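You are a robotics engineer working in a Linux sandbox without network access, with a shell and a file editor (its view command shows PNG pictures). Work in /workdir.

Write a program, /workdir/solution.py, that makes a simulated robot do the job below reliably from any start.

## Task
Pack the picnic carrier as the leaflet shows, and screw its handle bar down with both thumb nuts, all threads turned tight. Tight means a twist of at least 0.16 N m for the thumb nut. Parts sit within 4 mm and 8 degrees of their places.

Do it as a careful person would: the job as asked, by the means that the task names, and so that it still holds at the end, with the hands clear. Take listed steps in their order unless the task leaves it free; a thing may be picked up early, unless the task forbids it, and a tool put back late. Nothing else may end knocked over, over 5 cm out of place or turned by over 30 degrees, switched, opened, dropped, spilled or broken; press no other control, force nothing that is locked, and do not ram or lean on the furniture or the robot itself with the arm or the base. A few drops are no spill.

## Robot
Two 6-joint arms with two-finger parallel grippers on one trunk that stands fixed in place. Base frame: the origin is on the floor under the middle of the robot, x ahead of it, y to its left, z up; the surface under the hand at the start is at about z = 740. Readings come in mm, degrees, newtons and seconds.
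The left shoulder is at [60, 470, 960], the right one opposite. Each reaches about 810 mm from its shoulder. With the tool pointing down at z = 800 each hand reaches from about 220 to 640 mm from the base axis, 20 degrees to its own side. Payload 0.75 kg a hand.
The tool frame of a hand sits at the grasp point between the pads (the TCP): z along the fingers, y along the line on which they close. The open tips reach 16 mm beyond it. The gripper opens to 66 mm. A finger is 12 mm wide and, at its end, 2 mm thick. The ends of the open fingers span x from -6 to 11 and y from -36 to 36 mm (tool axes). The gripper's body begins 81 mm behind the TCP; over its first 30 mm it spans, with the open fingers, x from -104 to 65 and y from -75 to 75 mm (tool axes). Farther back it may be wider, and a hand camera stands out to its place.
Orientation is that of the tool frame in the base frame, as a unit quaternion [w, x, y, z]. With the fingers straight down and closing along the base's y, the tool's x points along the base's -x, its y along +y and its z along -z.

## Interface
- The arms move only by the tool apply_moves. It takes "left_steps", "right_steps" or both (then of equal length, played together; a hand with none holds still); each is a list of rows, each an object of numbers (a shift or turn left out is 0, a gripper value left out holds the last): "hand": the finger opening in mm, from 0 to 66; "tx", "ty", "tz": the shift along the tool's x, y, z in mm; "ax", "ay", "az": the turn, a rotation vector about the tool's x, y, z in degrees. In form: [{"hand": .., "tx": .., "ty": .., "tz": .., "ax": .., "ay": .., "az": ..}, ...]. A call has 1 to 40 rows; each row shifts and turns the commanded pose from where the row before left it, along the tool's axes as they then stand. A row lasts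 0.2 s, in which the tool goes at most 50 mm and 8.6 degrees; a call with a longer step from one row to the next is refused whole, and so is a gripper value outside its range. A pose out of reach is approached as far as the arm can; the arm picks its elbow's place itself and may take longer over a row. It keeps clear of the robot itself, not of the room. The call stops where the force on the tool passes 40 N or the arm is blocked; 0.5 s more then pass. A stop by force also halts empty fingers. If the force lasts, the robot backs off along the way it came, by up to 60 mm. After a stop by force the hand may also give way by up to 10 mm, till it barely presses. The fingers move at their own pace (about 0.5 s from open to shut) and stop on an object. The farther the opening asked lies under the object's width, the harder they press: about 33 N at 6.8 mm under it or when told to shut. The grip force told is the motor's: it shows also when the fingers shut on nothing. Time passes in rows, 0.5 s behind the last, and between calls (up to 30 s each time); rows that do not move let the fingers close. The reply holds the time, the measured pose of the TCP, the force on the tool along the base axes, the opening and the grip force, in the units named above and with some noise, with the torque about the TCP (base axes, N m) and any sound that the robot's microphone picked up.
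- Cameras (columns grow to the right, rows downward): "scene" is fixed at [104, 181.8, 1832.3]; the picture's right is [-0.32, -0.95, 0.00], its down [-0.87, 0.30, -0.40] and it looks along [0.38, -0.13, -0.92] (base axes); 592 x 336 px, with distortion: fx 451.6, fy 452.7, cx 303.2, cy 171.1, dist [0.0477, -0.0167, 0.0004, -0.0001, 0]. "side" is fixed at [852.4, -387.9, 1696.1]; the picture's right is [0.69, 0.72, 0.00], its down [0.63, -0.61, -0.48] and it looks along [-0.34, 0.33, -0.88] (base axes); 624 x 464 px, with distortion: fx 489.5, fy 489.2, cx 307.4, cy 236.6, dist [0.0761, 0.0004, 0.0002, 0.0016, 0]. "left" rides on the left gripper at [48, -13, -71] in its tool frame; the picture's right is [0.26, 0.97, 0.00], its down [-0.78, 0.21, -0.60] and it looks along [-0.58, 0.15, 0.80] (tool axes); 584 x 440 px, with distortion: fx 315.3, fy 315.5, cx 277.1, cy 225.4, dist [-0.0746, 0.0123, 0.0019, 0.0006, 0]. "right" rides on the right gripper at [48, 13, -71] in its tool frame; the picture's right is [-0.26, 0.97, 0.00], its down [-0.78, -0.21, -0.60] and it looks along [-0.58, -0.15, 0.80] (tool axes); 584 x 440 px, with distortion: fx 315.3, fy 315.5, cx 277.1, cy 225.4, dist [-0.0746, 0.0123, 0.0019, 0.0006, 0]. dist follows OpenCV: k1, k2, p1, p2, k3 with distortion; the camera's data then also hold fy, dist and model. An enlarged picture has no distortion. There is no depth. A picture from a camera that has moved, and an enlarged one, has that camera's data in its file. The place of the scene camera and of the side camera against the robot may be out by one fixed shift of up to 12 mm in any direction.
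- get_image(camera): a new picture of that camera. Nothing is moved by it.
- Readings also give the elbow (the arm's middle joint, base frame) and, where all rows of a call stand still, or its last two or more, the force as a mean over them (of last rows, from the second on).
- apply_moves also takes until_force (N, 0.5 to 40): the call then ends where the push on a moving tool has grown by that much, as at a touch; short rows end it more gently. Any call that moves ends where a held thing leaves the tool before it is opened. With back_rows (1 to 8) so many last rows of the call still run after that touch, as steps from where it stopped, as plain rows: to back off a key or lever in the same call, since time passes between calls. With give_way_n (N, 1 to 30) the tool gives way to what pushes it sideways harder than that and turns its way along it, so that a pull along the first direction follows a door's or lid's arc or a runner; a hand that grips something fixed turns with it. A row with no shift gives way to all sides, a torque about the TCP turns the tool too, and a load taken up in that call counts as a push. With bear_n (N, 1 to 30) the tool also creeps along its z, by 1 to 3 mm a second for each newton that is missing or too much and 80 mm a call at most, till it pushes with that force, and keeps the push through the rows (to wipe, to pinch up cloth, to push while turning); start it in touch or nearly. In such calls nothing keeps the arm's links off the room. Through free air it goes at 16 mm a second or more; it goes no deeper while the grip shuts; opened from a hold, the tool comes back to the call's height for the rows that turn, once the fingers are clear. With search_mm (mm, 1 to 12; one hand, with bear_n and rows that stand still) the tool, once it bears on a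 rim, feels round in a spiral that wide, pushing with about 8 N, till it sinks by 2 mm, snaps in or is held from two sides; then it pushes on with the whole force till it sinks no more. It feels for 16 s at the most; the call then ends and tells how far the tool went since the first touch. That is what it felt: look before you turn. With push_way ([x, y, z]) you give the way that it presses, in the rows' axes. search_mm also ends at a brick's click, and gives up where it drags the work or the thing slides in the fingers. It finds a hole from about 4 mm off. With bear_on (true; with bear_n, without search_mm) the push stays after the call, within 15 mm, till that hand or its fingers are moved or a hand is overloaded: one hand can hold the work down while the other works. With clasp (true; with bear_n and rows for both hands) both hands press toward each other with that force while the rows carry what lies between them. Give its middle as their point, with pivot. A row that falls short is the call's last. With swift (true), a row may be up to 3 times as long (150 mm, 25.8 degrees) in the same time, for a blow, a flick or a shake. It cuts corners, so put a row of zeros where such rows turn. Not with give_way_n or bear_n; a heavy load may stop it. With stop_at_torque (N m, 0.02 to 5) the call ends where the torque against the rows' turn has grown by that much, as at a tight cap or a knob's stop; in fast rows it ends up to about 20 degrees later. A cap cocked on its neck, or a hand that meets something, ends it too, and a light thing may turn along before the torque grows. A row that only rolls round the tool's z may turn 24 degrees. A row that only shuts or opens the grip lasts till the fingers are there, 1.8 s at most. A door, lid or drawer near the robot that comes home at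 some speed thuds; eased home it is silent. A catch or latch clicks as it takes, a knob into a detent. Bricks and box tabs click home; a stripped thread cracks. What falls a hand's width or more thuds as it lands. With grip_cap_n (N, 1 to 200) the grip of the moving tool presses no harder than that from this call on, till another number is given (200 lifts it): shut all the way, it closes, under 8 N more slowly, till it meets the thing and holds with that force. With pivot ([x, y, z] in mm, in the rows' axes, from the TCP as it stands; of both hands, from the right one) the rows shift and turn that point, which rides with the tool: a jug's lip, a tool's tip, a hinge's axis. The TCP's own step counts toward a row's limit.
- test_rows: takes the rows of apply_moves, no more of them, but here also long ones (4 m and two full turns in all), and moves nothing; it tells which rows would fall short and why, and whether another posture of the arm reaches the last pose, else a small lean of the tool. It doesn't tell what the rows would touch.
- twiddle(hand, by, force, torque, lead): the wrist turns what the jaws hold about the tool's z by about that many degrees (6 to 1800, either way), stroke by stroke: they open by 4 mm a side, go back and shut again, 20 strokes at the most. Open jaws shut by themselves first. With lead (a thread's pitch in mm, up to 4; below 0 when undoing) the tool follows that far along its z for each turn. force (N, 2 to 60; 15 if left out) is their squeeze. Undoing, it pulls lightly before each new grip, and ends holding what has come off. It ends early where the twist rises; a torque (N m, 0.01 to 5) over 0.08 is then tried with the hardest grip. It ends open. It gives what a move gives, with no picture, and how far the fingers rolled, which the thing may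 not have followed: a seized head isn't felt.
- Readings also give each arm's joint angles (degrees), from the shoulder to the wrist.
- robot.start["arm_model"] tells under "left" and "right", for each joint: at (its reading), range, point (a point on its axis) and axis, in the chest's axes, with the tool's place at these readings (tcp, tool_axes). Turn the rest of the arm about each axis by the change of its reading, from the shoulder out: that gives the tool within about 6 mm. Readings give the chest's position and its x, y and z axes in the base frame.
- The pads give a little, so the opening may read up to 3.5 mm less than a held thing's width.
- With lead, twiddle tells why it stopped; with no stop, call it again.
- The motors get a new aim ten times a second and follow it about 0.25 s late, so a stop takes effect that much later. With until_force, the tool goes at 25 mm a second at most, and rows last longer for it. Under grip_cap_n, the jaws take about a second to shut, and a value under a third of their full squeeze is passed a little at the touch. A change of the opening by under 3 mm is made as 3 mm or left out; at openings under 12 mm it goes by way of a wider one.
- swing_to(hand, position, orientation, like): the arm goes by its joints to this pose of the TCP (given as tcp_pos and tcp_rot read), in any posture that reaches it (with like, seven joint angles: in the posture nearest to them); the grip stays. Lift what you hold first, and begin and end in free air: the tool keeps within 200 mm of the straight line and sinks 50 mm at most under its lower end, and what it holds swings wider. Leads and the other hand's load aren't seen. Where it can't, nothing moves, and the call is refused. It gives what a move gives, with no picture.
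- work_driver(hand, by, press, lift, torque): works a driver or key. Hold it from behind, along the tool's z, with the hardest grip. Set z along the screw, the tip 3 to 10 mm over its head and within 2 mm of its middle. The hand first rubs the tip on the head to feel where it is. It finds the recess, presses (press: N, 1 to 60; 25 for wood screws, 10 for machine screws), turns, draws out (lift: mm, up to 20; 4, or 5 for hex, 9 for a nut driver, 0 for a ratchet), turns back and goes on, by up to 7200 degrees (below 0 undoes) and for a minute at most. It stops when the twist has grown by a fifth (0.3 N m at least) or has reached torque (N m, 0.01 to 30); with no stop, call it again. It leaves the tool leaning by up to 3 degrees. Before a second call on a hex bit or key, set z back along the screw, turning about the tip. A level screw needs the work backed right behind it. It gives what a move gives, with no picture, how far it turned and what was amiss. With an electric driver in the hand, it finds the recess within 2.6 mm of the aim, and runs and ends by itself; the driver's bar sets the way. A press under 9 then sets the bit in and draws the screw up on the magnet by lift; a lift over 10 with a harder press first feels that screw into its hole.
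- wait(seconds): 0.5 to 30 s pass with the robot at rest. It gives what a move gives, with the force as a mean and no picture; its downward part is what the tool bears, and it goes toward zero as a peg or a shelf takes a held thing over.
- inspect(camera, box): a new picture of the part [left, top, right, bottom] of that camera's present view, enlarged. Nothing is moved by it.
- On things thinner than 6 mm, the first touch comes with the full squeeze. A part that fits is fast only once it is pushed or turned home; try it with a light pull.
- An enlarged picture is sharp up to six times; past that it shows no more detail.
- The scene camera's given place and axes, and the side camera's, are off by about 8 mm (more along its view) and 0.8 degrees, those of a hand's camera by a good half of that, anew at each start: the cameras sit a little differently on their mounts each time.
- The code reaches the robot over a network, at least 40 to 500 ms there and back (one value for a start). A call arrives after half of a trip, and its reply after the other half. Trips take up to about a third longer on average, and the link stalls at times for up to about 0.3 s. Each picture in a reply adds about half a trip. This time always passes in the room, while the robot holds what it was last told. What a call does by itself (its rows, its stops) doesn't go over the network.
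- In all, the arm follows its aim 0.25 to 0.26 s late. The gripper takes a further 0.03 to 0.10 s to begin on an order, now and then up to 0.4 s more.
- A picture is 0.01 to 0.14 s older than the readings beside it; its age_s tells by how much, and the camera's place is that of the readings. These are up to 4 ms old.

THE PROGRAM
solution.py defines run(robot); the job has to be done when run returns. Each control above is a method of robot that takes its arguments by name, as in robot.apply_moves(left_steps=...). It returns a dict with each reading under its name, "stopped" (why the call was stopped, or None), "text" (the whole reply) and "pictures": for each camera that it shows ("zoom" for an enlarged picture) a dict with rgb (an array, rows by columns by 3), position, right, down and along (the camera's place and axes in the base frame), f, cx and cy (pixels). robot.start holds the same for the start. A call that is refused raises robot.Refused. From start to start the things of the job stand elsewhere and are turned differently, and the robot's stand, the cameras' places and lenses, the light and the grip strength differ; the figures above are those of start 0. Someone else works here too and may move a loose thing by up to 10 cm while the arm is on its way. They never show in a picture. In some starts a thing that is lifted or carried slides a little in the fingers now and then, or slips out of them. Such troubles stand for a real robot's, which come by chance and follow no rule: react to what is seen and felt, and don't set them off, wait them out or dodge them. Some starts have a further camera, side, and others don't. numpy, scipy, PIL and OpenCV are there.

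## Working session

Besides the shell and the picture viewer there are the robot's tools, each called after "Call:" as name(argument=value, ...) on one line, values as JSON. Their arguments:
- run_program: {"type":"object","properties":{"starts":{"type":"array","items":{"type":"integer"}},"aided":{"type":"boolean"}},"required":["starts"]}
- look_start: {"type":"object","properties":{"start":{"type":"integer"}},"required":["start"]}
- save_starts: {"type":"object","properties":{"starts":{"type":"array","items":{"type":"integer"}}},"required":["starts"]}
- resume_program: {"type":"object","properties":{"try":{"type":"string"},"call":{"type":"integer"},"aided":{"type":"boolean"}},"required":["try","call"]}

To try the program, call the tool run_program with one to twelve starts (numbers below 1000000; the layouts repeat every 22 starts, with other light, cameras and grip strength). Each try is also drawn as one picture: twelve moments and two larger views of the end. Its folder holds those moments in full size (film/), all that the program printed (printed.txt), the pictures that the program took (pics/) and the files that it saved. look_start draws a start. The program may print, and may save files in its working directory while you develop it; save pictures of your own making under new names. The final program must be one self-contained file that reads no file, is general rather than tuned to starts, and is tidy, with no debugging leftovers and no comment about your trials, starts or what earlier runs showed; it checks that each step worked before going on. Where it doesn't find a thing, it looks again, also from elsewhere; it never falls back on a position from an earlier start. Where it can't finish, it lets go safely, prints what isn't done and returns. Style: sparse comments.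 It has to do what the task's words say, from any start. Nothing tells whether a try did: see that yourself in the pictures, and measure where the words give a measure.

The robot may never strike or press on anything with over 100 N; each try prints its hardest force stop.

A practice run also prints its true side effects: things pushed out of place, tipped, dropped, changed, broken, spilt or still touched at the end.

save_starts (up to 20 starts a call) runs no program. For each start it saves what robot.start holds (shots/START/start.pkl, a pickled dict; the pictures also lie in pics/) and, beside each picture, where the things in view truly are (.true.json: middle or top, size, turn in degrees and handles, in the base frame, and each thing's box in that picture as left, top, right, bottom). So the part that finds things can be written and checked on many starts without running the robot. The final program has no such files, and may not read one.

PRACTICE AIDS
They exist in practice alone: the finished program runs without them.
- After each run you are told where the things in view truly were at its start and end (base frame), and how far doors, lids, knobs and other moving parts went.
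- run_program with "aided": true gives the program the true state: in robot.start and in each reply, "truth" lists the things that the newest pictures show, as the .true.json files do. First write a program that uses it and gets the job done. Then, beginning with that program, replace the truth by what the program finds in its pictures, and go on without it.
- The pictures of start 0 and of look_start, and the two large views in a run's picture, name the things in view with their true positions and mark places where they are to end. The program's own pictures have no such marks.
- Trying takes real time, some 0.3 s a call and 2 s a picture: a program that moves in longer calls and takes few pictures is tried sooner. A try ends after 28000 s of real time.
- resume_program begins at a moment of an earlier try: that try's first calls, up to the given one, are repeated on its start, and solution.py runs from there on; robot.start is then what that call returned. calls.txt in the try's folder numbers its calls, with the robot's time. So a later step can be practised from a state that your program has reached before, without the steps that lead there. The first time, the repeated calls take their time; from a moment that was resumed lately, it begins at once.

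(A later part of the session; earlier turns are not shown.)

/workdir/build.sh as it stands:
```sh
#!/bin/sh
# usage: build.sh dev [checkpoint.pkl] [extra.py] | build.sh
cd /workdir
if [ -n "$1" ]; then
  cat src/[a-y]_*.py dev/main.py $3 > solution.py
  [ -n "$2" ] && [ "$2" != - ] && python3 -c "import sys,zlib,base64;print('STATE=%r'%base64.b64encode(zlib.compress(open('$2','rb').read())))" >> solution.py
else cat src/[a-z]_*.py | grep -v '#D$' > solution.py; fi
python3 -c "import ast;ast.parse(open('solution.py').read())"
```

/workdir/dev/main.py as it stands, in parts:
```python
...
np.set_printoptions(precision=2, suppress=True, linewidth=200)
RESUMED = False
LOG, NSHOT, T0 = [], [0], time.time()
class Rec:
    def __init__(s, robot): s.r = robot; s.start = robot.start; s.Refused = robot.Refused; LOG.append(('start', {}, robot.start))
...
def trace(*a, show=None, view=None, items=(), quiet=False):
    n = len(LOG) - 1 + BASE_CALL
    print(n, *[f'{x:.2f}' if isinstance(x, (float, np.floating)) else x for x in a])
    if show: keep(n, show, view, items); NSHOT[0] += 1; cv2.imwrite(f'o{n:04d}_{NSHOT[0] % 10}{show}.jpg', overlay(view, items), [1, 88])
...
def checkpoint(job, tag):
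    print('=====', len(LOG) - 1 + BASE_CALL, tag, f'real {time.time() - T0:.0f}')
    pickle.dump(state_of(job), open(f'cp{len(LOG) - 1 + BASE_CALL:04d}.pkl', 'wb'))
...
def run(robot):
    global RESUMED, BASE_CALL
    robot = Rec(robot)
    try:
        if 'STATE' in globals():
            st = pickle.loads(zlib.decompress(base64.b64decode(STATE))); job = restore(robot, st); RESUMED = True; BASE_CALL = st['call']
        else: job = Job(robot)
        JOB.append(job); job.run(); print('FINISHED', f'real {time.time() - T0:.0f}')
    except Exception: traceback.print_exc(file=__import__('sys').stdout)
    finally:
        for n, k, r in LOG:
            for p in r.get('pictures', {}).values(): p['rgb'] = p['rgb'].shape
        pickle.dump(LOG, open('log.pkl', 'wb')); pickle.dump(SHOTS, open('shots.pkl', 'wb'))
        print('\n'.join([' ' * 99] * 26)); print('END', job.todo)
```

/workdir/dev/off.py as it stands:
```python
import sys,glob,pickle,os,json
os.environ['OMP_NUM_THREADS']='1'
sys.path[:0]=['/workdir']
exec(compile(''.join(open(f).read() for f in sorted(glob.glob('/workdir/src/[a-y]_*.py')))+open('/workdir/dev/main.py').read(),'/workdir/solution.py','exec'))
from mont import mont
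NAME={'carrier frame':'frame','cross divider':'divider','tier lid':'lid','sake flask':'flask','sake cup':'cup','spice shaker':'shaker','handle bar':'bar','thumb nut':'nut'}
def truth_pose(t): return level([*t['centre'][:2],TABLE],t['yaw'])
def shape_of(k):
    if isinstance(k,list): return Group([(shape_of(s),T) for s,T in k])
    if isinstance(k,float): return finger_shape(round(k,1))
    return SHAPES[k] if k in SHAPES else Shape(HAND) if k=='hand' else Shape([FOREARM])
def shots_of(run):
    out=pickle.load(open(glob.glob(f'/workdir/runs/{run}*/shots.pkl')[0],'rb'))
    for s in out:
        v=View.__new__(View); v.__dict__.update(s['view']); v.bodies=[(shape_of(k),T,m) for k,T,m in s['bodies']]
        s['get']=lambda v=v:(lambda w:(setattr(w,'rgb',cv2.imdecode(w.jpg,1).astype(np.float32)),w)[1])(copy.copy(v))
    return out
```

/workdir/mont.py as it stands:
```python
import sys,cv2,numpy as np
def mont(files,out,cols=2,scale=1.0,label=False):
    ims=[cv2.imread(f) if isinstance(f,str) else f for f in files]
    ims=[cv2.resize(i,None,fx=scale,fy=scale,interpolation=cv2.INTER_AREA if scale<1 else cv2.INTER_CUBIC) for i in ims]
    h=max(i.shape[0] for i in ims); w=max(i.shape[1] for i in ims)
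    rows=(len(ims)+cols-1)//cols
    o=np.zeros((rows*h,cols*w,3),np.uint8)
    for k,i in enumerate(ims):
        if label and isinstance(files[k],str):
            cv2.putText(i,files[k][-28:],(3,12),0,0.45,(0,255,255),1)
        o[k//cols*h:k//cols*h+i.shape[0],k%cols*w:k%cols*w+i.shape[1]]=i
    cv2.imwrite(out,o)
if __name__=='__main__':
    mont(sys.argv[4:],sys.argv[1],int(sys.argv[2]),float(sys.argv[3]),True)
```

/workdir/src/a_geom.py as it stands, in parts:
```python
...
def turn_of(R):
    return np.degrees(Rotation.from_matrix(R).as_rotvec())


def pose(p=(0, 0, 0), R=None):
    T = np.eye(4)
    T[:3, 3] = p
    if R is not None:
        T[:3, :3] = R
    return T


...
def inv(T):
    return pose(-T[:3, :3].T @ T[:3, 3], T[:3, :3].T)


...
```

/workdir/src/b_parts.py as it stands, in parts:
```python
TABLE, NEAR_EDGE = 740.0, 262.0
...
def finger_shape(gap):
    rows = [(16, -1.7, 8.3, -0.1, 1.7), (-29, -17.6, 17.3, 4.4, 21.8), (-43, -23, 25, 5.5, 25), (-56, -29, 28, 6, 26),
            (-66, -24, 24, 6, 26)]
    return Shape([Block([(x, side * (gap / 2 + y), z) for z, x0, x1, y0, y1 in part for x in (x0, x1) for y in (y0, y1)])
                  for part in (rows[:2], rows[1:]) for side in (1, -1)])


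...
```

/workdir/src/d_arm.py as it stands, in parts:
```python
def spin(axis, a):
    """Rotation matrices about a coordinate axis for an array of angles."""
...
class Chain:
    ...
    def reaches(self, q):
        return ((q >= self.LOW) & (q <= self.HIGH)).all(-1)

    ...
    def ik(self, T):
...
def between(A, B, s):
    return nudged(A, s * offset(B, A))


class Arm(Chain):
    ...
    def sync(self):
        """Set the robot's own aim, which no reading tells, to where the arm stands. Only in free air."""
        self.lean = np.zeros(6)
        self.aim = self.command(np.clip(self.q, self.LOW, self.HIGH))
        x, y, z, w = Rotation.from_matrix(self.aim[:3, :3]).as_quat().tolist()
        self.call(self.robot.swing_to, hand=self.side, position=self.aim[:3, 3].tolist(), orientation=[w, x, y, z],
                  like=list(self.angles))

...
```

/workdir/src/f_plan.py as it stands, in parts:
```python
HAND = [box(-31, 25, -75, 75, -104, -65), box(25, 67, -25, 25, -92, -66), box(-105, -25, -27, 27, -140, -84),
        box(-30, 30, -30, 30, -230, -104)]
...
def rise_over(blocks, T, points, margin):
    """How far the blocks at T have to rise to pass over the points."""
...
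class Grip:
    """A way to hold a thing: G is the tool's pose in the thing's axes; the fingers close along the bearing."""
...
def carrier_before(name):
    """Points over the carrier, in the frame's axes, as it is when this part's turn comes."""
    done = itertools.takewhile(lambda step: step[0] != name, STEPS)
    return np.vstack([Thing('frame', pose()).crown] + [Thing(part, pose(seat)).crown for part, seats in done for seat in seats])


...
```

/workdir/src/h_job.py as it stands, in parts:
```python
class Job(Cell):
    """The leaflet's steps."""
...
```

```bash
cd /workdir; grep -v '^  *$' runs/028_start3/printed.txt | grep -v ' calib \|searched\| search .* 0\.[4-9]\|  carrier' | cut -c1-200 | awk '/===== .* shaker/{p=1} p||/RESULT|AGAIN|STOP|took|=====|carr|bottom/' 
```

```text
===== 46 surveyed real 54
46 carry right 28 24 9.02
54 took frame right tilt 30.00 gap 11.80 [-0.38  0.18 -1.4   0.02  0.02  0.33] q [61. 62. 34. -4. 54.  5.]
58   carried [-7.91  0.38 -0.   -0.    0.    0.97] [ 5.15 -1.51  0.29 -0.08 -0.79 -0.33] 11.80
===== 77 green tier real 102
84 took green tier left tilt 0.00 gap 4.20 [ 0.48  0.77 -0.57 -0.16  0.02 -0.06] q [-3. 60. 57. -2. 63. 33.]
92   bottom [ 0.22  1.1   2.06  0.52  0.78 -0.21]
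97 RESULT green tier 0.37 0.59 [ 0.42  0.62  0.82  0.25  0.17 -0.26]
===== 97 divider real 118
105 took divider right tilt 20.00 gap 3.00 [ 0.38 -0.28  0.02  0.17 -0.07  0.01] q [ 26.  48.  86. -13.  28.  27.]
114   bottom [ 1.16  1.67  0.12  0.1  -0.17 -0.  ]
119 RESULT divider 0.46 0.75 [-0.02  1.65  0.82 -0.06  0.45  0.05]
===== 119 white tier real 137
127 took white tier left tilt 0.00 gap 4.20 [ 0.58 -0.03 -0.23  0.1  -0.02  0.07] q [ -8.  41.  95.  -2.  44. -58.]
140   bottom [ 0.82  0.5   0.46  0.16 -0.17 -0.16]
145 RESULT white tier 0.29 0.58 [-0.42  0.75  1.    0.36  0.12 -0.39]
===== 145 pink tier real 162
154 took pink tier left tilt 0.00 gap 4.20 [ 0.86 -0.05  0.39  0.13 -0.04 -0.02] q [-26.  63.  50.  -2.  66. -23.]
165   bottom [ 2.57 -0.26  1.8  -0.03 -0.38 -0.39]
170 RESULT pink tier 0.54 0.68 [ 1.74 -0.07  1.6  -0.13 -0.28 -0.16]
===== 170 lid real 186
177 took lid left tilt 0.00 gap 22.00 [ 0.46 -0.83 -0.48 -0.13  0.12 -0.32] q [-32.  37. 104.  -2.  38.  18.]
187   bottom [ 0.69 -1.5   2.27 -0.01 -0.42  0.56]
199   bottom [ 1.25 -0.94  2.13 -0.08 -0.36  0.16]
204 RESULT lid 0.44 0.55 [ 1.95 -1.05  1.01  0.04 -0.31  0.28]
===== 204 shaker real 226
204 fetch shaker 6.27 0 [339.54 -54.31]
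207 spot shaker 0.51 0.58 [-0.89  0.92  0.03 -0.   -0.    0.  ]
216 took shaker right tilt 14.00 gap 8.50 [ 0.82  0.32  1.2   0.03  0.23 -0.28] q [ 7. 49. 67.  1. 49. -8.]
218   held 0.66 140 [ 0.82 -0.22  0.21  1.36 -2.   -0.35] gap 8.50
220   held 0.72 140 [ 0.82 -0.1   0.25  1.5  -2.01 -0.37] gap 8.50
224   aligned [ 0.19 -0.22 19.58  0.04 -0.02 -0.02]
225   wiggled 10.30 [ 0.24  0.81  8.79  0.03 -0.03 -0.06]
227   held 0.67 113 [ 0.65 -0.17  0.47  1.8  -2.82 -0.45] gap 8.50
227   bottom [-0.73  0.73  8.73 -0.   -0.74  0.06]
232 RESULT shaker 0.49 0.66 [-0.14  0.56  1.25 -0.   -0.08  0.04]
===== 232 flask real 252
232 fetch flask 0.17 0 [374.01  -9.67]
235 spot flask 0.33 0.66 [-0.45  0.51  0.02  0.   -0.   -0.  ]
239 took flask right tilt 0.00 gap 24.20 [ 0.53 -0.02  0.68  0.07  0.06  0.17] q [ 50.  30.  95.  -2.  55. -70.]
241   held 0.72 177 [-0.83 -0.05 -0.04 -0.26 -0.02 -0.02] gap 24.20
243   held 0.75 177 [-0.84 -0.03 -0.21 -0.25 -0.03 -0.02] gap 24.20
249   aligned [ 0.84 -0.05 19.11  0.09 -0.13  0.07]
250   wiggled 10.30 [-0.08  2.07 13.61  0.43 -0.26  0.03]
252   held 0.70 165 [-0.84 -0.02 -0.23 -0.26 -0.   -0.02] gap 24.20
252   bottom [-0.15  1.31  2.84  0.03  0.19 -0.07]
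257 RESULT flask 0.36 0.72 [ 0.71  0.22  1.36  0.02 -0.03  0.2 ]
===== 257 flask real 276
257 fetch flask 0.40 0 [308.01  -8.86]
259 spot flask 0.32 0.50 [-0.62  0.65  0.03 -0.01  0.    0.  ]
264 took flask right tilt 0.00 gap 24.20 [-0.64  0.29  0.14 -0.1  -0.12 -0.1 ] q [  40.   34.   89.   -2.   57. -109.]
266   held 0.65 177 [-1.68 -0.02 -1.61 -0.19 -0.17  0.  ] gap 24.20
268   held 0.68 177 [-1.68 -0.02 -1.6  -0.18 -0.17  0.  ] gap 24.20
274   aligned [ 0.09  1.02 20.82  0.05 -0.06 -0.26]
275   wiggled 10.30 [0.25 0.24 8.34 0.24 0.06 0.09]
277   held 0.63 154 [-1.69 -0.02 -1.61 -0.14  0.37  0.  ] gap 24.20
277   bottom [ 1.15  0.21  1.09 -0.25 -0.3  -0.37]
282 RESULT flask 0.34 0.67 [ 0.64  0.26  0.86  0.18  0.08 -0.65]
===== 282 cup real 293
282 fetch cup 0.00 0 [308.46  -8.93]
284 spot cup 0.38 0.61 [-0.79  0.23  0.02 -0.   -0.   -0.01]
290 took cup right tilt 0.00 gap 39.50 [ 0.01 -0.1   0.11 -0.16 -0.11 -0.21] q [  30.   36.  108.   -2.   36. -104.]
292   held 0.57 255 [-1.25 -0.06  0.54 -0.29 -0.29 -0.  ] gap 39.50
294   held 0.60 255 [-1.35 -0.1   0.72 -0.36 -0.26 -0.  ] gap 39.50
300   aligned [-0.59 -0.55 22.07 -0.18  0.12  0.11]
301   wiggled 13 [ 0.98 -0.13 13.75  0.17 -0.19 -0.51]
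303   held 0.53 255 [-1.38 -0.12  0.79 -0.31 -0.25  0.  ] gap 39.50
303   bottom [ 1.01  2.25  2.12  0.23 -0.05 -0.25]
308 RESULT cup 0.38 0.68 [ 1.58  1.59 -0.08  0.3   0.08 -0.06]
===== 308 cup real 309
308 fetch cup 0.22 0 [374.31 -10.54]
310 spot cup 0.37 0.57 [-0.21  0.27  0.04 -0.    0.   -0.  ]
316 took cup right tilt 0.00 gap 40.00 [ 0.08 -0.94 -0.1   0.1   0.21  0.14] q [  15.   42.   96.   -2.   42. -104.]
318   held 0.61 258 [-1.53  0.   -0.76  0.09 -0.16  0.  ] gap 40.00
320   held 0.60 258 [-1.57  0.   -0.77  0.1  -0.31  0.  ] gap 40.00
326   aligned [-0.4  -1.03 19.01 -0.24  0.18 -0.23]
327   wiggled 13 [ 1.53 -0.86 14.42 -0.07  0.2   0.08]
329   held 0.62 258 [-1.59 -0.   -0.74  0.14 -0.34  0.  ] gap 40.00
329   bottom [ 1.16  2.79  3.77  0.01 -0.06  0.  ]
334 RESULT cup 0.41 0.67 [ 1.99  1.47  0.22  0.07  0.07 -0.23]
===== 334 bar real 323
334 fetch bar 8.40 0 [342.75  36.8 ]
336 spot bar 0.47 0.58 [-1.39 -0.65 -0.06 -0.02  0.   -0.12]
341 took bar right tilt 25.00 gap 10.00 [ 0.29  0.08  0.88  0.22 -0.28  0.14] q [  9.  71.  37.  12.  51. -70.]
343   held 0.61 141 [ 0.22 -0.45  0.82  0.73 -0.12  0.1 ] gap 10.00
345   held 0.65 141 [ 0.19 -0.43  0.77  0.85  0.05  0.14] gap 10.00
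347 register scene 0.46 [-0.07  0.05  0.91  0.23  0.06  0.27]
347   bar scene 0.52 333 [-2.23 -0.64 -0.08 -0.61 -0.13  0.03] [0.3  0.77 0.99 0.92 0.45 0.2 ]
353   aligned [ 1.48 -0.69 22.72 -0.01 -0.29  0.08]
354   wiggled 7.60 [-0.3   0.38  6.52 -0.01  0.07 -0.18]
356   held 0.68 140 [-1.99 -0.5   1.56  0.71  0.14  0.11] gap 10.00
356   bottom [ 1.19  1.08 -0.44  0.68 -0.27  0.29]
361 RESULT bar 0.54 0.65 [-0.65  0.37  0.05  0.52 -0.88  0.67]
===== 361 nut real 339
361 fetch nut 7.43 0 [338.39 -81.75]
363 spot nut 0.32 0.63 [-3.92  1.52 -0.01 -0.    0.   -0.  ]
371 took nut right tilt 0.00 gap 26.20 [ 0.28  0.03 -0.85 -0.01 -0.03 -0.23] q [  37.   71.   38.   -2.   70. -112.]
373   held 0.39 157 [-1.26  0.05 -1.39  0.    0.26  0.  ] gap 26.20
375   held 0.43 157 [-1.45  0.05 -1.31 -0.01  0.22  0.  ] gap 26.20
381   aligned [ 0.17 -1.24 10.15]
383   held 0.43 157 [-1.61  0.05 -1.23  0.01  0.26  0.  ] gap 26.20
383   turned [-0.48  0.84  7.11] 0.11
388 RESULT nut 0.50 0.58 [ -0.17   0.91   6.62   0.2    0.05 104.3 ]
===== 388 tighten real 360
393   grip [0.13 0.28 0.16] 25.50 up 6.62
394   stroke 0.08 25.50 144.23
402   grip [0.1  0.66 0.18] 25.80 up 5.82
403   stroke 0.12 25.80 144.94
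409   grip [-0.63  0.21 -0.23] 26.00 up 5.01
410   stroke 0.12 26.00 144.74
417   grip [ 0.12  0.72 -0.19] 25.20 up 4.21
418   stroke 0.07 25.20 144.75
426   grip [-0.34  0.17 -0.59] 25.50 up 3.40
427   stroke 0.08 25.50 144.77
435   grip [0.28 0.86 0.45] 26.00 up 2.60
436   stroke 0.10 26.00 145.12
444   grip [-0.21  0.53 -0.1 ] 25.20 up 1.79
445 STOP right stopped in row 16 (right hand): the torque grew by the amount asked; the commanded pose is now the measured one
445   met -0.29 25.20 218.92
454   grip [-0.19  0.03 -0.42] 26.00 up 1.18
458   twists 0.09 [0.   0.25 0.24 0.25 0.25] 26.00 26.00
===== 463 nut real 425
463 fetch nut 15.53 2 [517.  30.]
465 spot nut 0.45 0.60 [-1.08  0.06 -0.04 -0.    0.    0.  ]
470 took nut right tilt 30.00 gap 26.50 [-0.38  0.01 -0.08  0.01 -0.13  0.05] q [31. 73. 40. -2. 37.  2.]
472   held 0.53 155 [ 0.05 -0.09 -0.15 -0.15  0.02  0.09] gap 26.50
474   down [ 1.82 -0.08 -0.02  0.42 -0.24 -0.09]
479 spot nut 0.43 0.49 [-0.45 -2.33  0.    0.   -0.   -0.  ]
479 fetch nut 7.39 1 [607. 450.]
482 spot nut 0.46 0.47 [ 1.47 -0.22 -0.01  0.    0.   -0.  ]
487 took nut left tilt 20.00 gap 25.80 [-0.32 -0.64 -0.7   0.1   0.05  0.49] q [-43.  72.  39.  -3.  48.  -0.]
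489   held 0.43 133 [-1.13  0.06 -1.11  0.07  0.27 -0.02] gap 25.80
491   down [ 0.04 -0.63  0.77 -0.1  -0.   -0.02]
496 spot nut 0.28 0.41 [ -0.07   0.52   0.01   0.    -0.   -74.98]
496 fetch nut 1.20 0 [345.11 153.27]
498 spot nut 0.41 0.52 [-0.62 -1.34 -0.01  0.   -0.    0.  ]
506 took nut left tilt 0.00 gap 25.80 [ 3.5  -1.44  4.56  0.38  0.31  0.07] q [-2. 66. 49. -2. 64. 26.]
508   held 0.48 141 [ 4.68  0.06  2.84 -0.01  0.36  0.02] gap 25.80
510   held 0.49 141 [ 4.7   0.05  2.83 -0.    0.4   0.01] gap 25.80
513   aligned [-0.   -0.11 10.7 ]
515   held 0.49 142 [4.8  0.09 2.73 0.08 0.28 0.03] gap 25.80
515   turned [-0.29 -1.23  5.12] 0.14
520 RESULT nut 0.40 0.42 [ -0.61  -0.03   7.5    0.08   0.08 -59.96]
===== 520 tighten real 465
527   grip [ 0.85  0.2  -0.28] 25.80 up 7.50
528   stroke 0.13 25.80 145.07
535   grip [ 0.52 -0.53  0.25] 26.00 up 6.69
536   stroke 0.12 26.00 143.85
544   grip [ 1.05 -1.35  0.63] 25.50 up 5.89
545   stroke 0.08 25.50 144.86
553   grip [0.81 1.31 0.96] 26.00 up 5.08
554   stroke 0.14 26.00 144.85
562   grip [ 0.07 -1.    1.87] 26.00 up 4.28
563   stroke 0.16 25.80 144.02
569   grip [0.02 0.15 0.17] 25.50 up 3.47
570   stroke 0.21 25.50 145.13
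577   grip [0.03 0.49 0.29] 26.00 up 2.67
578 STOP left stopped in row 15 (left hand): the torque grew by the amount asked; the commanded pose is now the measured one
578   met -0.25 26.00 200.64
587   grip [0.37 0.5  0.4 ] 26.00 up 2.11
604   twists 0.13 [0.   0.27 0.18 0.24 0.23 0.2  0.2  0.14 0.2  0.17 0.18 0.13 0.16 0.01 0.15 0.22 0.28 0.29] 26.00 25.50
FINISHED real 557
END []
```

```bash
cd /workdir; sed -n '/^218 fetch/,/^300 AGAIN/p' runs/028_start1/printed.txt | cut -c1-120 | head -30; sed -n '/^704 took/,/^721 RES/p' runs/028_start1/printed.txt | cut -c1-120; grep -A3 '^15[25] spot' runs/028_start1/printed.txt | cut -c1-150 | head; cd runs/028_start1; python3 ../../mont.py /tmp/m.png 3 1 o0228*held.jpg o0228*carrier.jpg o0218*result.jpg o0721*result.jpg o0734*held.jpg o0736*held.jpg
```

```text
218 fetch lid 1.18 0 [329.19 -49.84]
220 spot lid 0.67 0.78 [-1.21 -1.59  0.35 -0.01 -0.    0.04]
224 took lid left tilt 10.00 gap 22.10 [-0.23  0.5   1.17 -0.16 -0.32 -0.09] q [ -5.  38. 103. -13.  40. 108.]
226   held 0.76 246 [ 1.5  -0.09 -1.17  0.08  0.04 -0.14] gap 22.10
226   carrier 0.83 28 [-0.08 -0.33 -0.1   0.05 -0.02 -0.04]
228   held 0.71 246 [ 1.49 -0.09 -1.18  0.1   0.03 -0.17] gap 22.10
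228   carrier 0.83 34 [ 0.46 -0.27  0.07  0.   -0.   -0.12]
231   aligned [-0.11 -0.06  6.31 -0.12 -0.05  0.23]
232   wiggled -1.50 [ 0.89 -1.56  2.19 -0.55 -0.34  0.12]
234   held 0.77 244 [ 1.56 -0.16 -1.3   0.1   0.6  -0.3 ] gap 22.10
234   carrier 0.51 53 [-0.06  0.03 -0.05 -0.    0.   -0.04]
234   bottom [-2.62 -1.32  2.23 -0.11  0.21  0.26]
237   held 0.75 245 [ 1.54 -0.16 -1.31  0.04  0.59 -0.39] gap 22.10
237   carrier 0.84 34 [-0.19  0.05 -0.01 -0.    0.   -0.02]
243   aligned [-0.26  0.19  6.78  0.18  0.01 -0.13]
244   wiggled -1.50 [ 0.37 -0.89  2.46 -0.36 -0.18  0.27]
246   held 0.77 245 [ 1.57 -0.18 -1.32  0.03  1.03 -0.45] gap 22.10
246   carrier 0.69 39 [ 0.1  -0.16  0.03  0.   -0.   -0.06]
246   bottom [-2.03 -0.47  2.45 -0.13  0.19  0.39]
249   held 0.76 244 [ 1.56 -0.17 -1.33 -0.04  0.97 -0.55] gap 22.10
249   carrier 0.85 31 [-0.07  0.07 -0.02 -0.    0.   -0.06]
252   aligned [ 0.01  1.8   6.45 -0.15 -0.12  0.06]
253   wiggled -1.50 [-0.39  0.9   2.68 -0.5  -0.06  0.01]
254   held 0.75 244 [ 1.55 -0.18 -1.31 -0.09  1.14 -0.62] gap 22.10
254   carrier 0.84 33 [-0.17  0.08 -0.01  0.   -0.   -0.03]
254   bottom [-0.43  0.18  2.69 -0.04  0.29  0.12]
257   held 0.76 245 [ 1.57 -0.11 -1.26 -0.1   1.13 -0.51] gap 22.10
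257   carrier 0.89 18 [-0.02 -0.1  -0.01 -0.    0.   -0.02]
261   aligned [-0.31 -1.86  7.54 -0.07 -0.05 -0.03]
262   wiggled -1.50 [ 1.13 -2.02  2.32 -0.6  -0.25  0.19]
704 took lid left tilt 10.00 gap 22.10 [ 0.34 -1.19  0.37  0.08  0.2  -0.06] q [-31.  42.  95.  -6.  35.  39.]
706   held 0.65 247 [ 1.31 -0.01 -0.84 -0.26 -0.46 -0.36] gap 22.10
706   carrier 0.82 35 [-0.09  1.86  0.05 -0.02 -0.    0.13]
708   held 0.73 245 [ 1.37 -0.06 -1.21 -0.13 -0.67 -0.54] gap 22.10
708   carrier 0.84 34 [ 0.24  0.04 -0.01  0.01  0.   -0.03]
713   aligned [ 0.21  0.26  6.07 -0.12 -0.   -0.12]
714   wiggled -1.50 [ 1.17 -1.52  2.44 -0.3  -0.27  0.17]
716   held 0.75 245 [ 1.38 -0.14 -1.33 -0.01 -0.34 -0.71] gap 22.10
716   carrier 0.55 55 [ 0.05  0.15 -0.02 -0.02  0.   -0.11]
716   bottom [-2.91 -1.45  2.1  -0.13  0.2   0.34]
721   carrier 0.58 65 [ 0.66 -0.17 -0.01  0.02  0.04  0.32]
721 RESULT lid 0.59 0.71 [-2.65 -0.2   1.93  0.06  0.05 -0.13]
152 spot white tier 0.52 0.74 [-17.54 -56.6   -0.02   0.02   0.01  -0.3 ]
152 AGAIN the white tier stands elsewhere
153 fetch white tier 0.01 0 [327.12 -50.4 ]
155 spot white tier 0.37 0.60 [ -2.8  -23.51  -0.01   0.03   0.     0.03]
155 AGAIN the white tier stands elsewhere
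156 fetch white tier 0.01 0 [327.12 -50.4 ]
158 spot white tier 0.63 0.71 [-5.13 -2.49  0.01  0.03  0.02  0.01]
```

View /tmp/m.png

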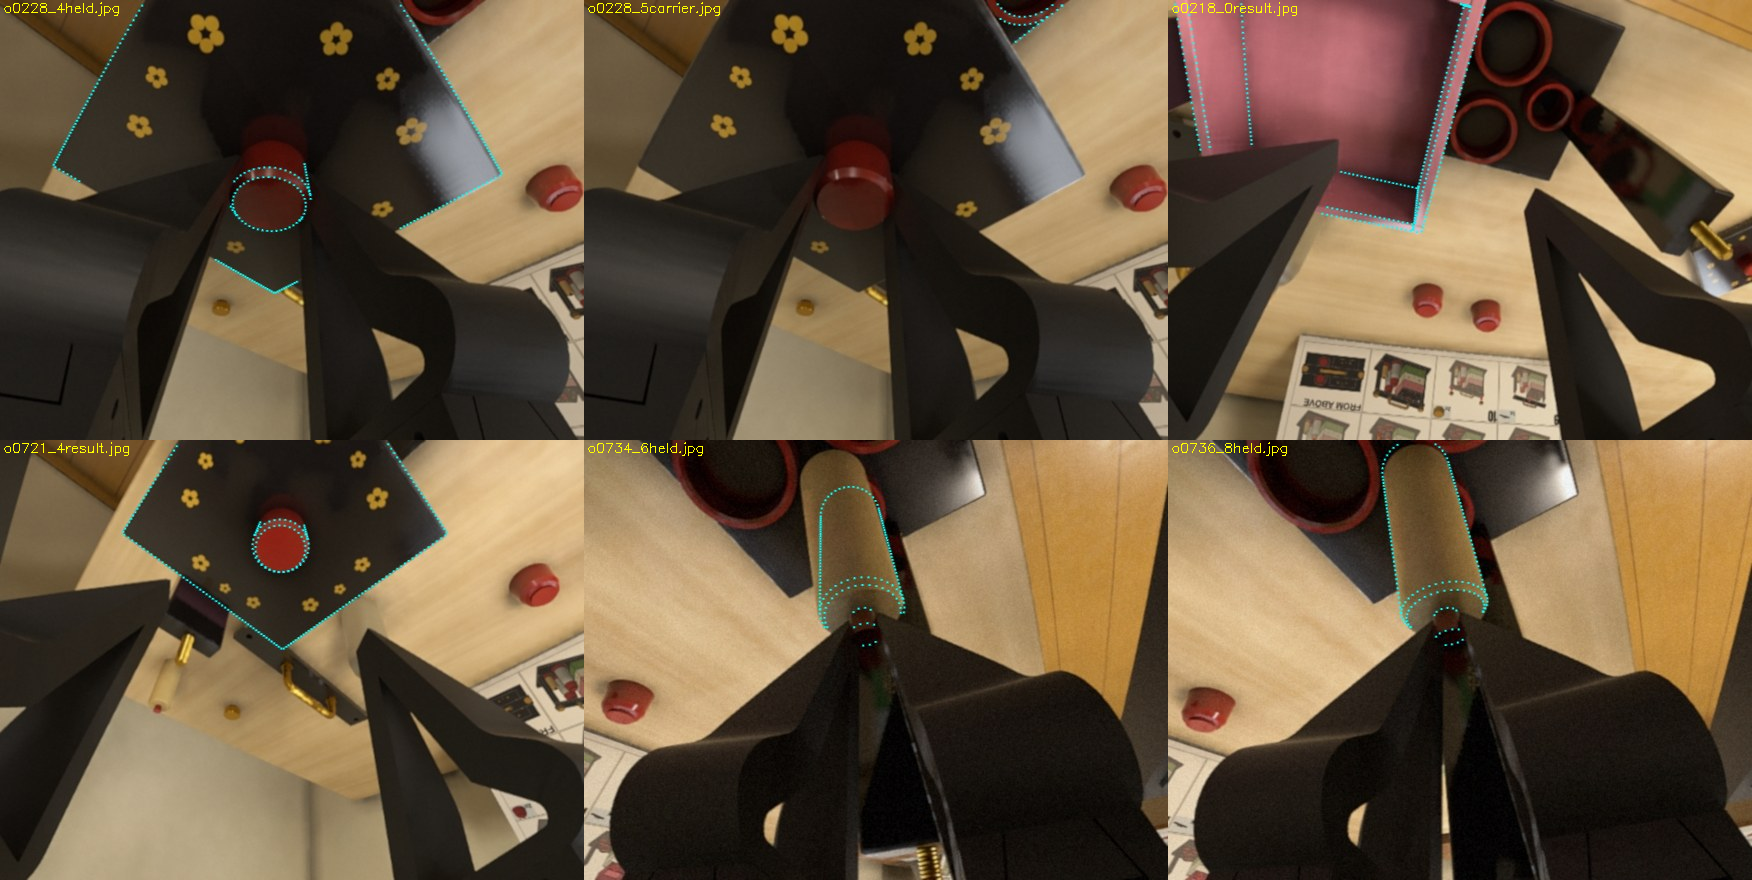

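```bash
cd /workdir; cat > dev/lg.py <<'E'
import sys,glob,pickle,numpy as np
np.set_printoptions(precision=1,suppress=True,linewidth=200)
L=pickle.load(open(glob.glob(f'/workdir/runs/{sys.argv[1]}*/log.pkl')[0],'rb'))
base=int(sys.argv[4]) if len(sys.argv)>4 else 0
for n in range(int(sys.argv[2]),int(sys.argv[3])+1):
    name,k,r=L[n-base]
    if name in('get_image','inspect'): continue
    s='left' if 'left_steps' in k or k.get('hand')=='left' else 'right'
    rows=k.get(s+'_steps',[]); tot=np.sum([[x.get(c,0) for c in('tx','ty','tz','ax','ay','az')] for x in rows],0) if rows else ''
    extra=[l for l in r['text'].split('\n') if not l.startswith(('left_','right_','time','chest'))]
    print(n,name[:5],s[0],len(rows),tot,np.array(r[s+'_tcp_pos']),np.delete(r[s+'_joint angles'],2),r[s+'_finger_gap'],np.array(r[s+'_ft_force']),' '.join(extra)[:230])
E
python3 dev/lg.py 028_start3 499 506; python3 dev/lg.py 028_start4 89 110; python3 dev/lg.py 028_start1 725 742
```

```text
499 apply l 5 [-15.3  -6.3  61.   -0.   -0.   -0.1] [609.9 442.9 785. ] [  2.1  51.4  61.5   2.3  66.5 -26.4] 46.8 [-11.4   1.2   2.5] left joints allow a turn about the tool's z of: [150.0, -200.0]
500 apply l 1 [ 2.7  5.5  1.2 -0.1  0.2 -0.6] [610.6 443.4 783.3] [  2.   51.6  61.3   2.3  66.4 -26.4] 46.8 [-9.4  1.   2.2] left joints allow a turn about the tool's z of: [150.0, -200.0]
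501 apply l 4 [ 4.1 -1.  28.9  0.2  0.6 -0.1] [609.  444.8 756. ] [  2.   54.5  61.2   2.   64.2 -26.1] 46.5 [-6.8  0.   4.7] left joints allow a turn about the tool's z of: [150.0, -200.0]
502 apply l 1 [ -4.6   1.4 -13.1  -0.5  -1.3   0.7] [609.8 445.  756.1] [  1.9  54.5  61.2   2.1  64.  -26.5] 46.8 [10.5 -1.1 -2.9] left joints allow a turn about the tool's z of: [140.0, -200.0]
503 apply l 1 [-2.9 -5.5 -0.4  0.  -0.1 -0.2] [609.9 441.5 756.4] [  2.3  54.5  61.2   2.1  63.8 -26.4] 46.8 [ 5.1  1.  -3.6] left joints allow a turn about the tool's z of: [150.0, -200.0]
504 apply l 1 [-0.8  7.5 -3.9 -0.2 -0.6 -0.8] [614.  443.1 761.8] [  2.1  54.4  60.1   2.1  64.5 -26.1] 46.8 [-4.8 -0.2 -2.1] left joints allow a turn about the tool's z of: [150.0, -200.0]
505 apply l 2 [0. 0. 0. 0. 0. 0.] [616.  444.6 762.2] [  1.9  54.4  60.1   2.2  64.1 -25.9] 25.8 [5.6 0.4 0.4] left joints allow a turn about the tool's z of: [150.0, -200.0]
506 apply l 2 [0. 0. 0. 0. 0. 0.] [615.9 444.6 762.2] [  1.9  54.4  60.1   2.1  64.1 -25.9] 25.8 [ 4.9 -0.2  0.2] left joints allow a turn about the tool's z of: [150.0, -200.0]
89 apply r 2 [0. 0. 0. 0. 0. 0.] [386.9   0.5 771.2] [ 55.8  57.7  51.6  -1.7  69.5 -32.3] 4.8 [0.6 0.7 9.9] right joints allow a turn about the tool's z of: [200.0, -140.0]
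90 apply r 4 [ -0.6  -7.7 -23.1   0.7  -1.    0.7] [385.6  -1.3 771.3] [ 55.8  57.3  52.4  -1.7  69.3 -32.2] 4.8 [ 4.3  7.5 -7.2] right joints allow a turn about the tool's z of: [200.0, -140.0]
91 apply r 37 [-34.1  40.2  -1.7   0.   -0.5 -93.1] [341.3  -5.1 771.9] [  59.4   50.5   65.8   -1.7   62.2 -118.5] 15.5 [ 8.1 12.2 -4.6] right joints allow a turn about the tool's z of: [290.0, -50.0]
92 apply r 2 [-7.7 -3.7  9.3 -0.6 -0.5 -1.6] [333.4  -1.  772.2] [  60.4   50.5   65.8   -1.9   62.4 -119.3] 12.5 [-3.7 -9.   3.2] right joints allow a turn about the tool's z of: [290.0, -50.0]
93 apply r 1 [ 4.6  5.   7.2 -0.   0.2  1.4] [333.4  -1.  772.1] [  60.4   50.5   65.8   -1.9   62.4 -119. ] 12.2 [ -6.2 -10.6   9.4] right joints allow a turn about the tool's z of: [290.0, -50.0]
94 apply r 2 [0. 0. 0. 0. 0. 0.] [333.8   0.4 771.6] [  60.4   50.6   65.7   -2.    62.  -119.3] 23.0 [-2.8 -6.2  8.1] right joints allow a turn about the tool's z of: [290.0, -50.0]
95 apply r 6 [  6.5  -6.7 -72.2   1.4   1.    0.2] [333.6  -0.6 821.8] [  60.5   45.8   64.7   -2.1   67.9 -119.3] 22.2 [ 0.8  0.8 -5.4] right joints allow a turn about the tool's z of: [290.0, -50.0]
96 apply r 2 [0. 0. 0. 0. 0. 0.] [332.5  -0.2 822.6] [  60.5   45.8   64.6   -1.8   68.1 -119.4] 65.5 [ 1.1  1.5 -5.8] right joints allow a turn about the tool's z of: [290.0, -50.0]
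98 apply r 16 [-128.1  144.9  -24.6   -3.6   17.1   14.8] [ 216.2 -122.8  842.1] [ 76.5  17.1 114.8 -27.5  49.9 -70.6] 65.5 [0.7 1.4 2.9] right joints allow a turn about the tool's z of: [30.0, -50.0]
100 apply r 5 [-4.   2.3 61.6 -0.4 -0.2  0. ] [ 225.  -124.5  803.7] [ 75.1  22.4 116.  -30.8  43.5 -67.8] 46.5 [0.4 1.4 3.5] right hand out of reach, approached as far as the arm can: row 4 (row 4: the arm would meet the robot's body; short by 14.0 mm and 0.0 degrees) right joints allow a turn about the tool's z of: [0.0, -20.0]
101 apply r 1 [ 3.5 -6.2  1.6  0.8  0.1  0.5] [ 229.2 -124.6  800.2] [ 74.5  23.1 115.6 -31.1  43.3 -67.7] 46.5 [-1.8 -6.3  3.2] right joints allow a turn about the tool's z of: [0.0, -30.0]
102 apply r 1 [ 0.6  0.1  3.6  0.   0.1 -0. ] [ 232.1 -124.7  797.7] [ 74.1  23.6 115.5 -31.5  42.9 -67.7] 46.5 [-2.5 -6.2  3.7] right joints allow a turn about the tool's z of: [0.0, -30.0]
103 apply r 6 [-12.1   7.5  28.7  -0.7  -0.3  -0.5] [ 231.  -124.6  782.5] [ 74.1  25.6 116.1 -32.9  40.2 -65.6] 46.5 [-0.5  1.5  3.4] right hand out of reach, approached as far as the arm can: row 4 (row 4: the arm would meet the robot's body; short by 3.0 mm and 0.0 degrees) right joints allow a turn about the tool's z of: [0.0, 0.0]
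104 apply r 2 [0. 0. 0. 0. 0. 0.] [ 230.4 -126.7  781.2] [ 74.1  25.8 116.1 -32.6  40.4 -65.6] 56.5 [-1.5 -4.3  2.9] right joints allow a turn about the tool's z of: [0.0, -30.0]
105 apply r 6 [ 36.3 -13.5 -87.4   2.1   0.9   1.4] [ 235.2 -124.9  865.7] [ 74.   14.5 113.4 -27.6  52.2 -73.5] 56.5 [-0.1  0.5 -5.6] right joints allow a turn about the tool's z of: [250.0, -100.0]
106 apply r 2 [0. 0. 0. 0. 0. 0.] [ 235.4 -124.   867.1] [ 74.   14.5 113.2 -27.5  52.5 -73.5] 65.5 [-1.  -0.7 -3.4] right joints allow a turn about the tool's z of: [250.0, -100.0]
107 swing r 0  [ 239.3 -119.8  860.1] [ 73.7  15.5 113.3 -28.7  50.3 -72.7] 65.5 [-1.8  1.5  4.6] 
108 apply r 8 [-56.8   3.9   9.4  -1.1   8.6  -2.6] [ 207.4 -119.1  829.8] [ 82.7  21.5 114.6 -39.4  53.4 -56.2] 65.5 [0.6 1.  3.3] right hand out of reach, approached as far as the arm can: row 8 (row 8: the arm would meet the robot's body; short by 5.0 mm and 0.0 degrees) right joints allow a turn about the tool's z of: [0.0, -20.0]
110 apply r 5 [-3.3  3.9 59.6 -0.2 -0.8 -0.1] [ 207.2 -119.   828.6] [ 82.8  21.6 114.6 -39.5  53.3 -56.2] 46.5 [-0.3 -0.1  2.8] right hand out of reach, approached as far as the arm can: row 1 (row 1: the arm would meet the robot's body; short by 12.0 mm and 0.0 degrees) right joints allow a turn about the tool's z of: [0.0, -20.0]
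725 apply r 5 [-25.6   5.2  56.9   0.1  -1.2  -0.6] [ 391.8 -350.8  849.4] [ 18.5   6.2 127.6   4.3  33.4 -15.3] 20.8 [-6.5 -3.2  0.8] right joints allow a turn about the tool's z of: [190.0, -160.0]
726 apply r 1 [-5.8 -0.5 -8.5  0.2 -1.6 -1. ] [ 393.6 -349.7  853.1] [ 18.5   5.7 127.6   4.3  33.2 -15.8] 20.8 [-1.5 -0.7 -5. ] right joints allow a turn about the tool's z of: [190.0, -160.0]
727 apply r 5 [16.7  2.5 34.3 -0.6  2.1  0.1] [ 396.4 -347.6  829.5] [ 18.7   9.5 128.5   5.2  28.  -16.6] 20.8 [ 1.   0.7 12. ] right joints allow a turn about the tool's z of: [190.0, -160.0]
728 apply r 1 [ 1.  -3.3 -0.1  0.1  0.1  0.5] [ 396.5 -347.6  829.5] [ 18.5   9.5 128.5   5.9  27.9 -17.5] 20.8 [-0.1  1.4 11.5] right joints allow a turn about the tool's z of: [190.0, -160.0]
729 apply r 1 [ 2.  -0.   1.   0.   0.4  0.7] [ 395.4 -348.3  829.2] [ 18.4   9.5 128.5   5.7  28.3 -17. ] 20.8 [-2.7 -1.1 13.5] right joints allow a turn about the tool's z of: [190.0, -160.0]
730 apply r 1 [ 1.3  0.1  1.  -0.   0.3 -0.8] [ 395.7 -348.4  829.2] [ 18.4   9.5 128.5   5.6  28.2 -16.9] 20.8 [-0.1  2.3 15.3] right joints allow a turn about the tool's z of: [190.0, -160.0]
731 apply r 2 [0. 0. 0. 0. 0. 0.] [ 396.2 -348.2  829.5] [ 18.4   9.5 128.6   5.8  28.  -17.7] 8.2 [-0.4  1.4 14.5] right joints allow a turn about the tool's z of: [190.0, -160.0]
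732 apply r 2 [0. 0. 0. 0. 0. 0.] [ 396.3 -348.3  829.5] [ 18.4   9.5 128.6   5.8  27.9 -17.7] 8.2 [-0.4  0.4 14.1] right joints allow a turn about the tool's z of: [190.0, -160.0]
733 apply r 28 [-322.4  354.9   28.   -11.4   -1.9  -42.6] [328.   89.2 869.6] [ 63.8  52.6  43.3   1.9  70.4 -11.4] 8.2 [0.2 1.5 2.6] right joints allow a turn about the tool's z of: [180.0, -160.0]
735 apply r 1 [ 2.7 -6.9  7.8 -0.5 -0.1  0.9] [329.   89.5 860.2] [ 63.6  53.4  43.6   2.3  69.5 -11.6] 8.2 [1.8 5.6 5.7] right joints allow a turn about the tool's z of: [180.0, -160.0]
737 apply r 20 [ -2.5  -0.5 -12.9  -1.2 -18.3   0.5] [328.7  85.8 860.4] [ 61.6  41.   71.6  12.9  38.5 -20.7] 8.2 [ 6.3 13.2 -1.5] right joints allow a turn about the tool's z of: [190.0, -150.0]
738 apply r 1 [-1.4  5.8  0.5 -0.1 -0.2  0.2] [329.2  85.9 860.7] [ 61.6  40.9  71.9  12.7  37.9 -20.1] 8.2 [ 6.8 10.4 -2.6] right joints allow a turn about the tool's z of: [190.0, -150.0]
739 apply r 1 [-0.4  0.2 -0.   0.  -0.1 -0.9] [329.2  86.8 860.3] [ 61.7  40.9  72.1  12.6  37.3 -20.2] 8.2 [ 6.8 12.8 -2.4] right joints allow a turn about the tool's z of: [190.0, -150.0]
740 apply r 1 [-5.2 -0.2 -2.6 -0.  -0.5 -0.1] [328.1  86.2 860.2] [ 61.8  40.9  72.   12.6  37.8 -20.7] 8.2 [ 0.4 -1.4 -4.2] right joints allow a turn about the tool's z of: [190.0, -150.0]
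741 apply r 1 [ 0.1 -6.5 -1.   0.4 -0.2  1.3] [328.2  86.  860.4] [ 61.8  40.8  71.9  12.5  37.9 -20.1] 8.2 [-1.3 -1.6 -4.3] right joints allow a turn about the tool's z of: [190.0, -150.0]
742 apply r 1 [-0.6 -0.3 -0.1  0.  -0.2 -0.7] [328.8  87.7 861.6] [ 61.8  40.8  71.9  12.7  37.5 -20.6] 8.2 [ 1.3  2.7 -3.7] right joints allow a turn about the tool's z of: [190.0, -150.0]
```

```bash
cd /workdir/runs/028_start2; python3 ../../mont.py /tmp/m.png 2 0.6 o0046_*search.jpg o0056_*search.jpg; python3 -c "
import cv2; a=cv2.imread('/tmp/m.png'); print(a.shape)"
```

```text
(763, 2054, 3)
```

View /tmp/m.png

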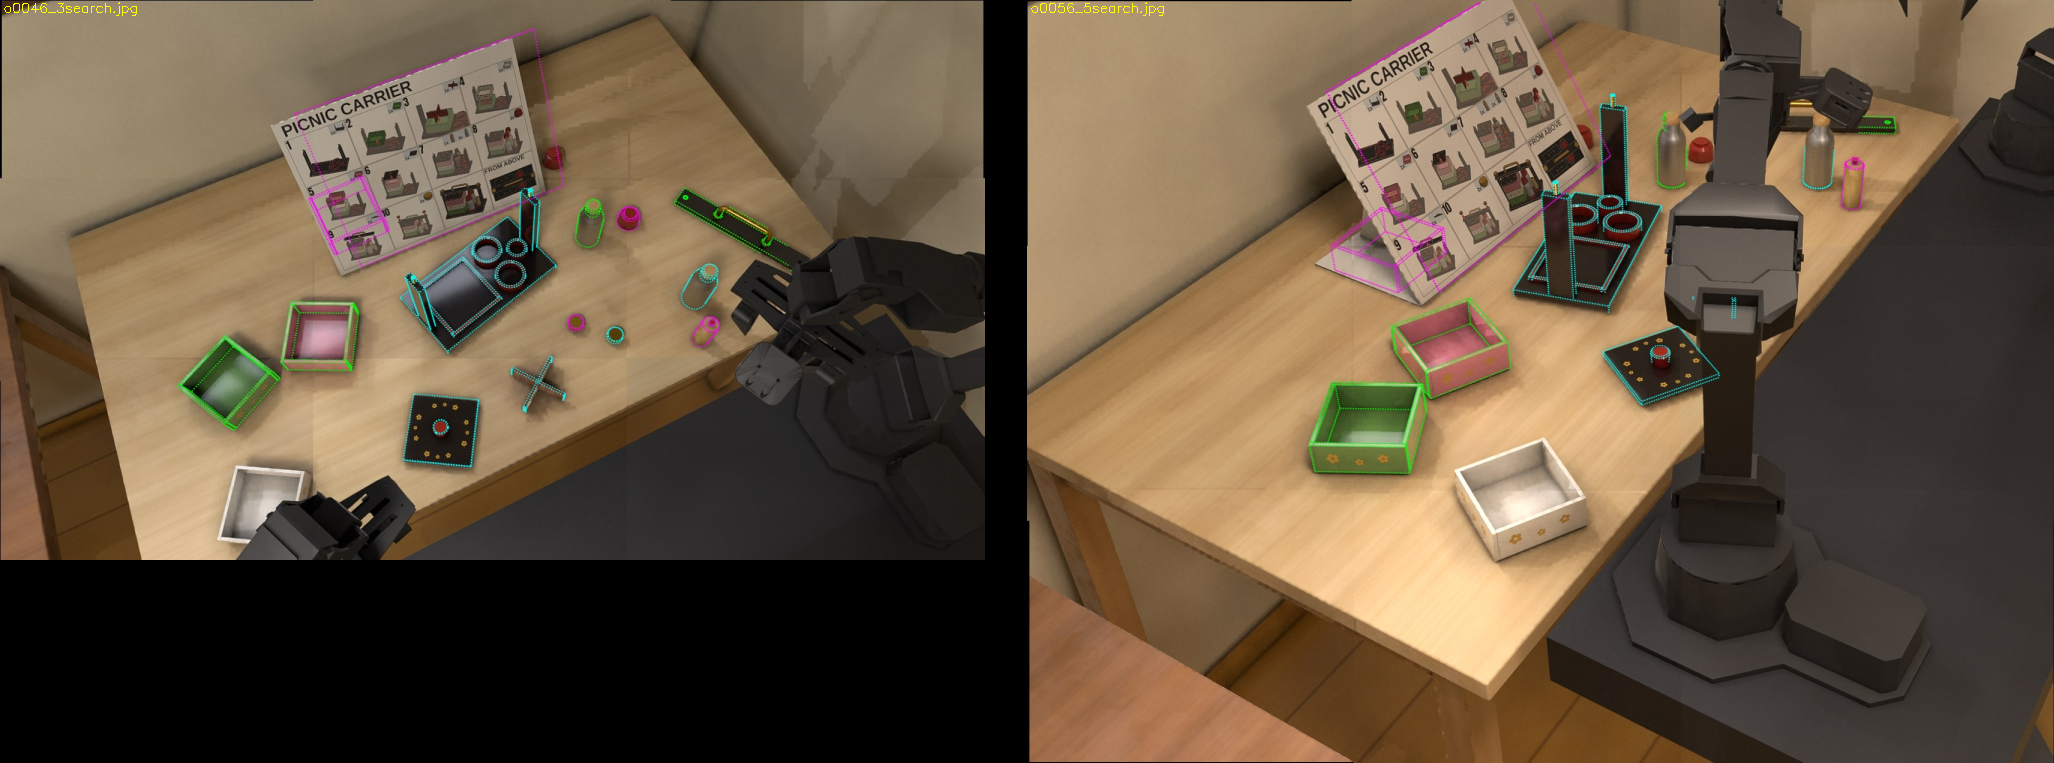

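```bash
cd /workdir; python3 - <<'E'
def sub(p,a,b):
    s=open(p).read(); assert s.count(a)==1,(p,a,s.count(a)); open(p,'w').write(s.replace(a,b))
sub('dev/main.py',"    print(n, *[f'{x:.2f}' if isinstance(x, (float, np.floating)) else x for x in a])","    print(n, *[f'{x:.2f}' if isinstance(x, (float, np.floating)) else x for x in a], file=OUT(), flush=True)")
sub('dev/main.py',"RESUMED = False\n","RESUMED = False\nOUT = functools.lru_cache(None)(lambda: open('trace.txt', 'w'))\n")
sub('dev/main.py',"tag, f'real {time.time() - T0:.0f}')","tag, f'real {time.time() - T0:.0f}', file=OUT(), flush=True)")
sub('dev/main.py',"except Exception: traceback.print_exc(file=__import__('sys').stdout)","except Exception as e: traceback.print_exc(file=OUT()); OUT().flush(); print(repr(e))")
sub('dev/main.py',"print('\\n'.join([' ' * 99] * 26)); ","")
E
cat > dev/t1.py <<'E'
def run(robot):
    job = Job(robot); out = []
    arm = job.arms[1]
    def test(poses):
        rows, last = [], arm.aim
        for T in poses:
            D, last = inv(last) @ T, T
            rows.append(dict(zip(('tx', 'ty', 'tz', 'ax', 'ay', 'az'), np.r_[D[:3, 3], turn_of(D[:3, :3])].tolist())))
        return robot.test_rows(right_steps=rows)['text']
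    arm.sync()
    for y in (-130, -250):
      for x in (60, 150, 180, 200, 220, 240, 260, 280):
        for yaw in (-135, -90, -45, 0, 45, 90, 135, 180):
            for tilt in (0, -15, 15):
                R = spin(1, float(tilt)) @ spin(2, float(yaw)) @ spin(1, 180.0)
                P = [pose((x, y, z), R) for z in range(1000, 740, -8)]
                q = arm.ik(np.array(P))
                if not arm.reaches(q[:10]).all() or (y == -250 and tilt): continue
                out.append((x, y, yaw, tilt, np.array(P), q, test([between(arm.aim, P[0], s) for s in (0.33, 0.66)] + P)))
    pickle.dump(out, open('body.pkl', 'wb')); print(len(out))
E
./build.sh dev - dev/t1.py
cat > dev/p2.py <<'E'
exec(open('/workdir/dev/off.py').read())
P=carrier_before('shaker')+Z*TABLE
def clear(blocks,T):
    for m in np.arange(0,15,.5):
        if rise_over(blocks,T,P,m): return m
    return 15
for zg,early in ((64,8),(66,11),(67,13)):
  for tilt in (0,-10,-14,-18,-24,-30,-42,-54,10,14,20,30,42,54):
    out=[]
    for b in range(0,181,15):
        g=Grip((0,0,zg),b,tilt,28); T=pose((91,0,TABLE+13+early))@g.G
        out.append((clear(finger_shape(36).solids,T),clear(HAND,T)))
    if max(min(o) for o in out)>2: print(zg,early,tilt,*[f'{15*k}:{a:.0f}/{b:.0f}' for k,(a,b) in enumerate(out) if min(a,b)>1])
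E
python3 dev/p2.py
```

```text
67 13 -14 75:2/2 90:8/3 105:2/2
```

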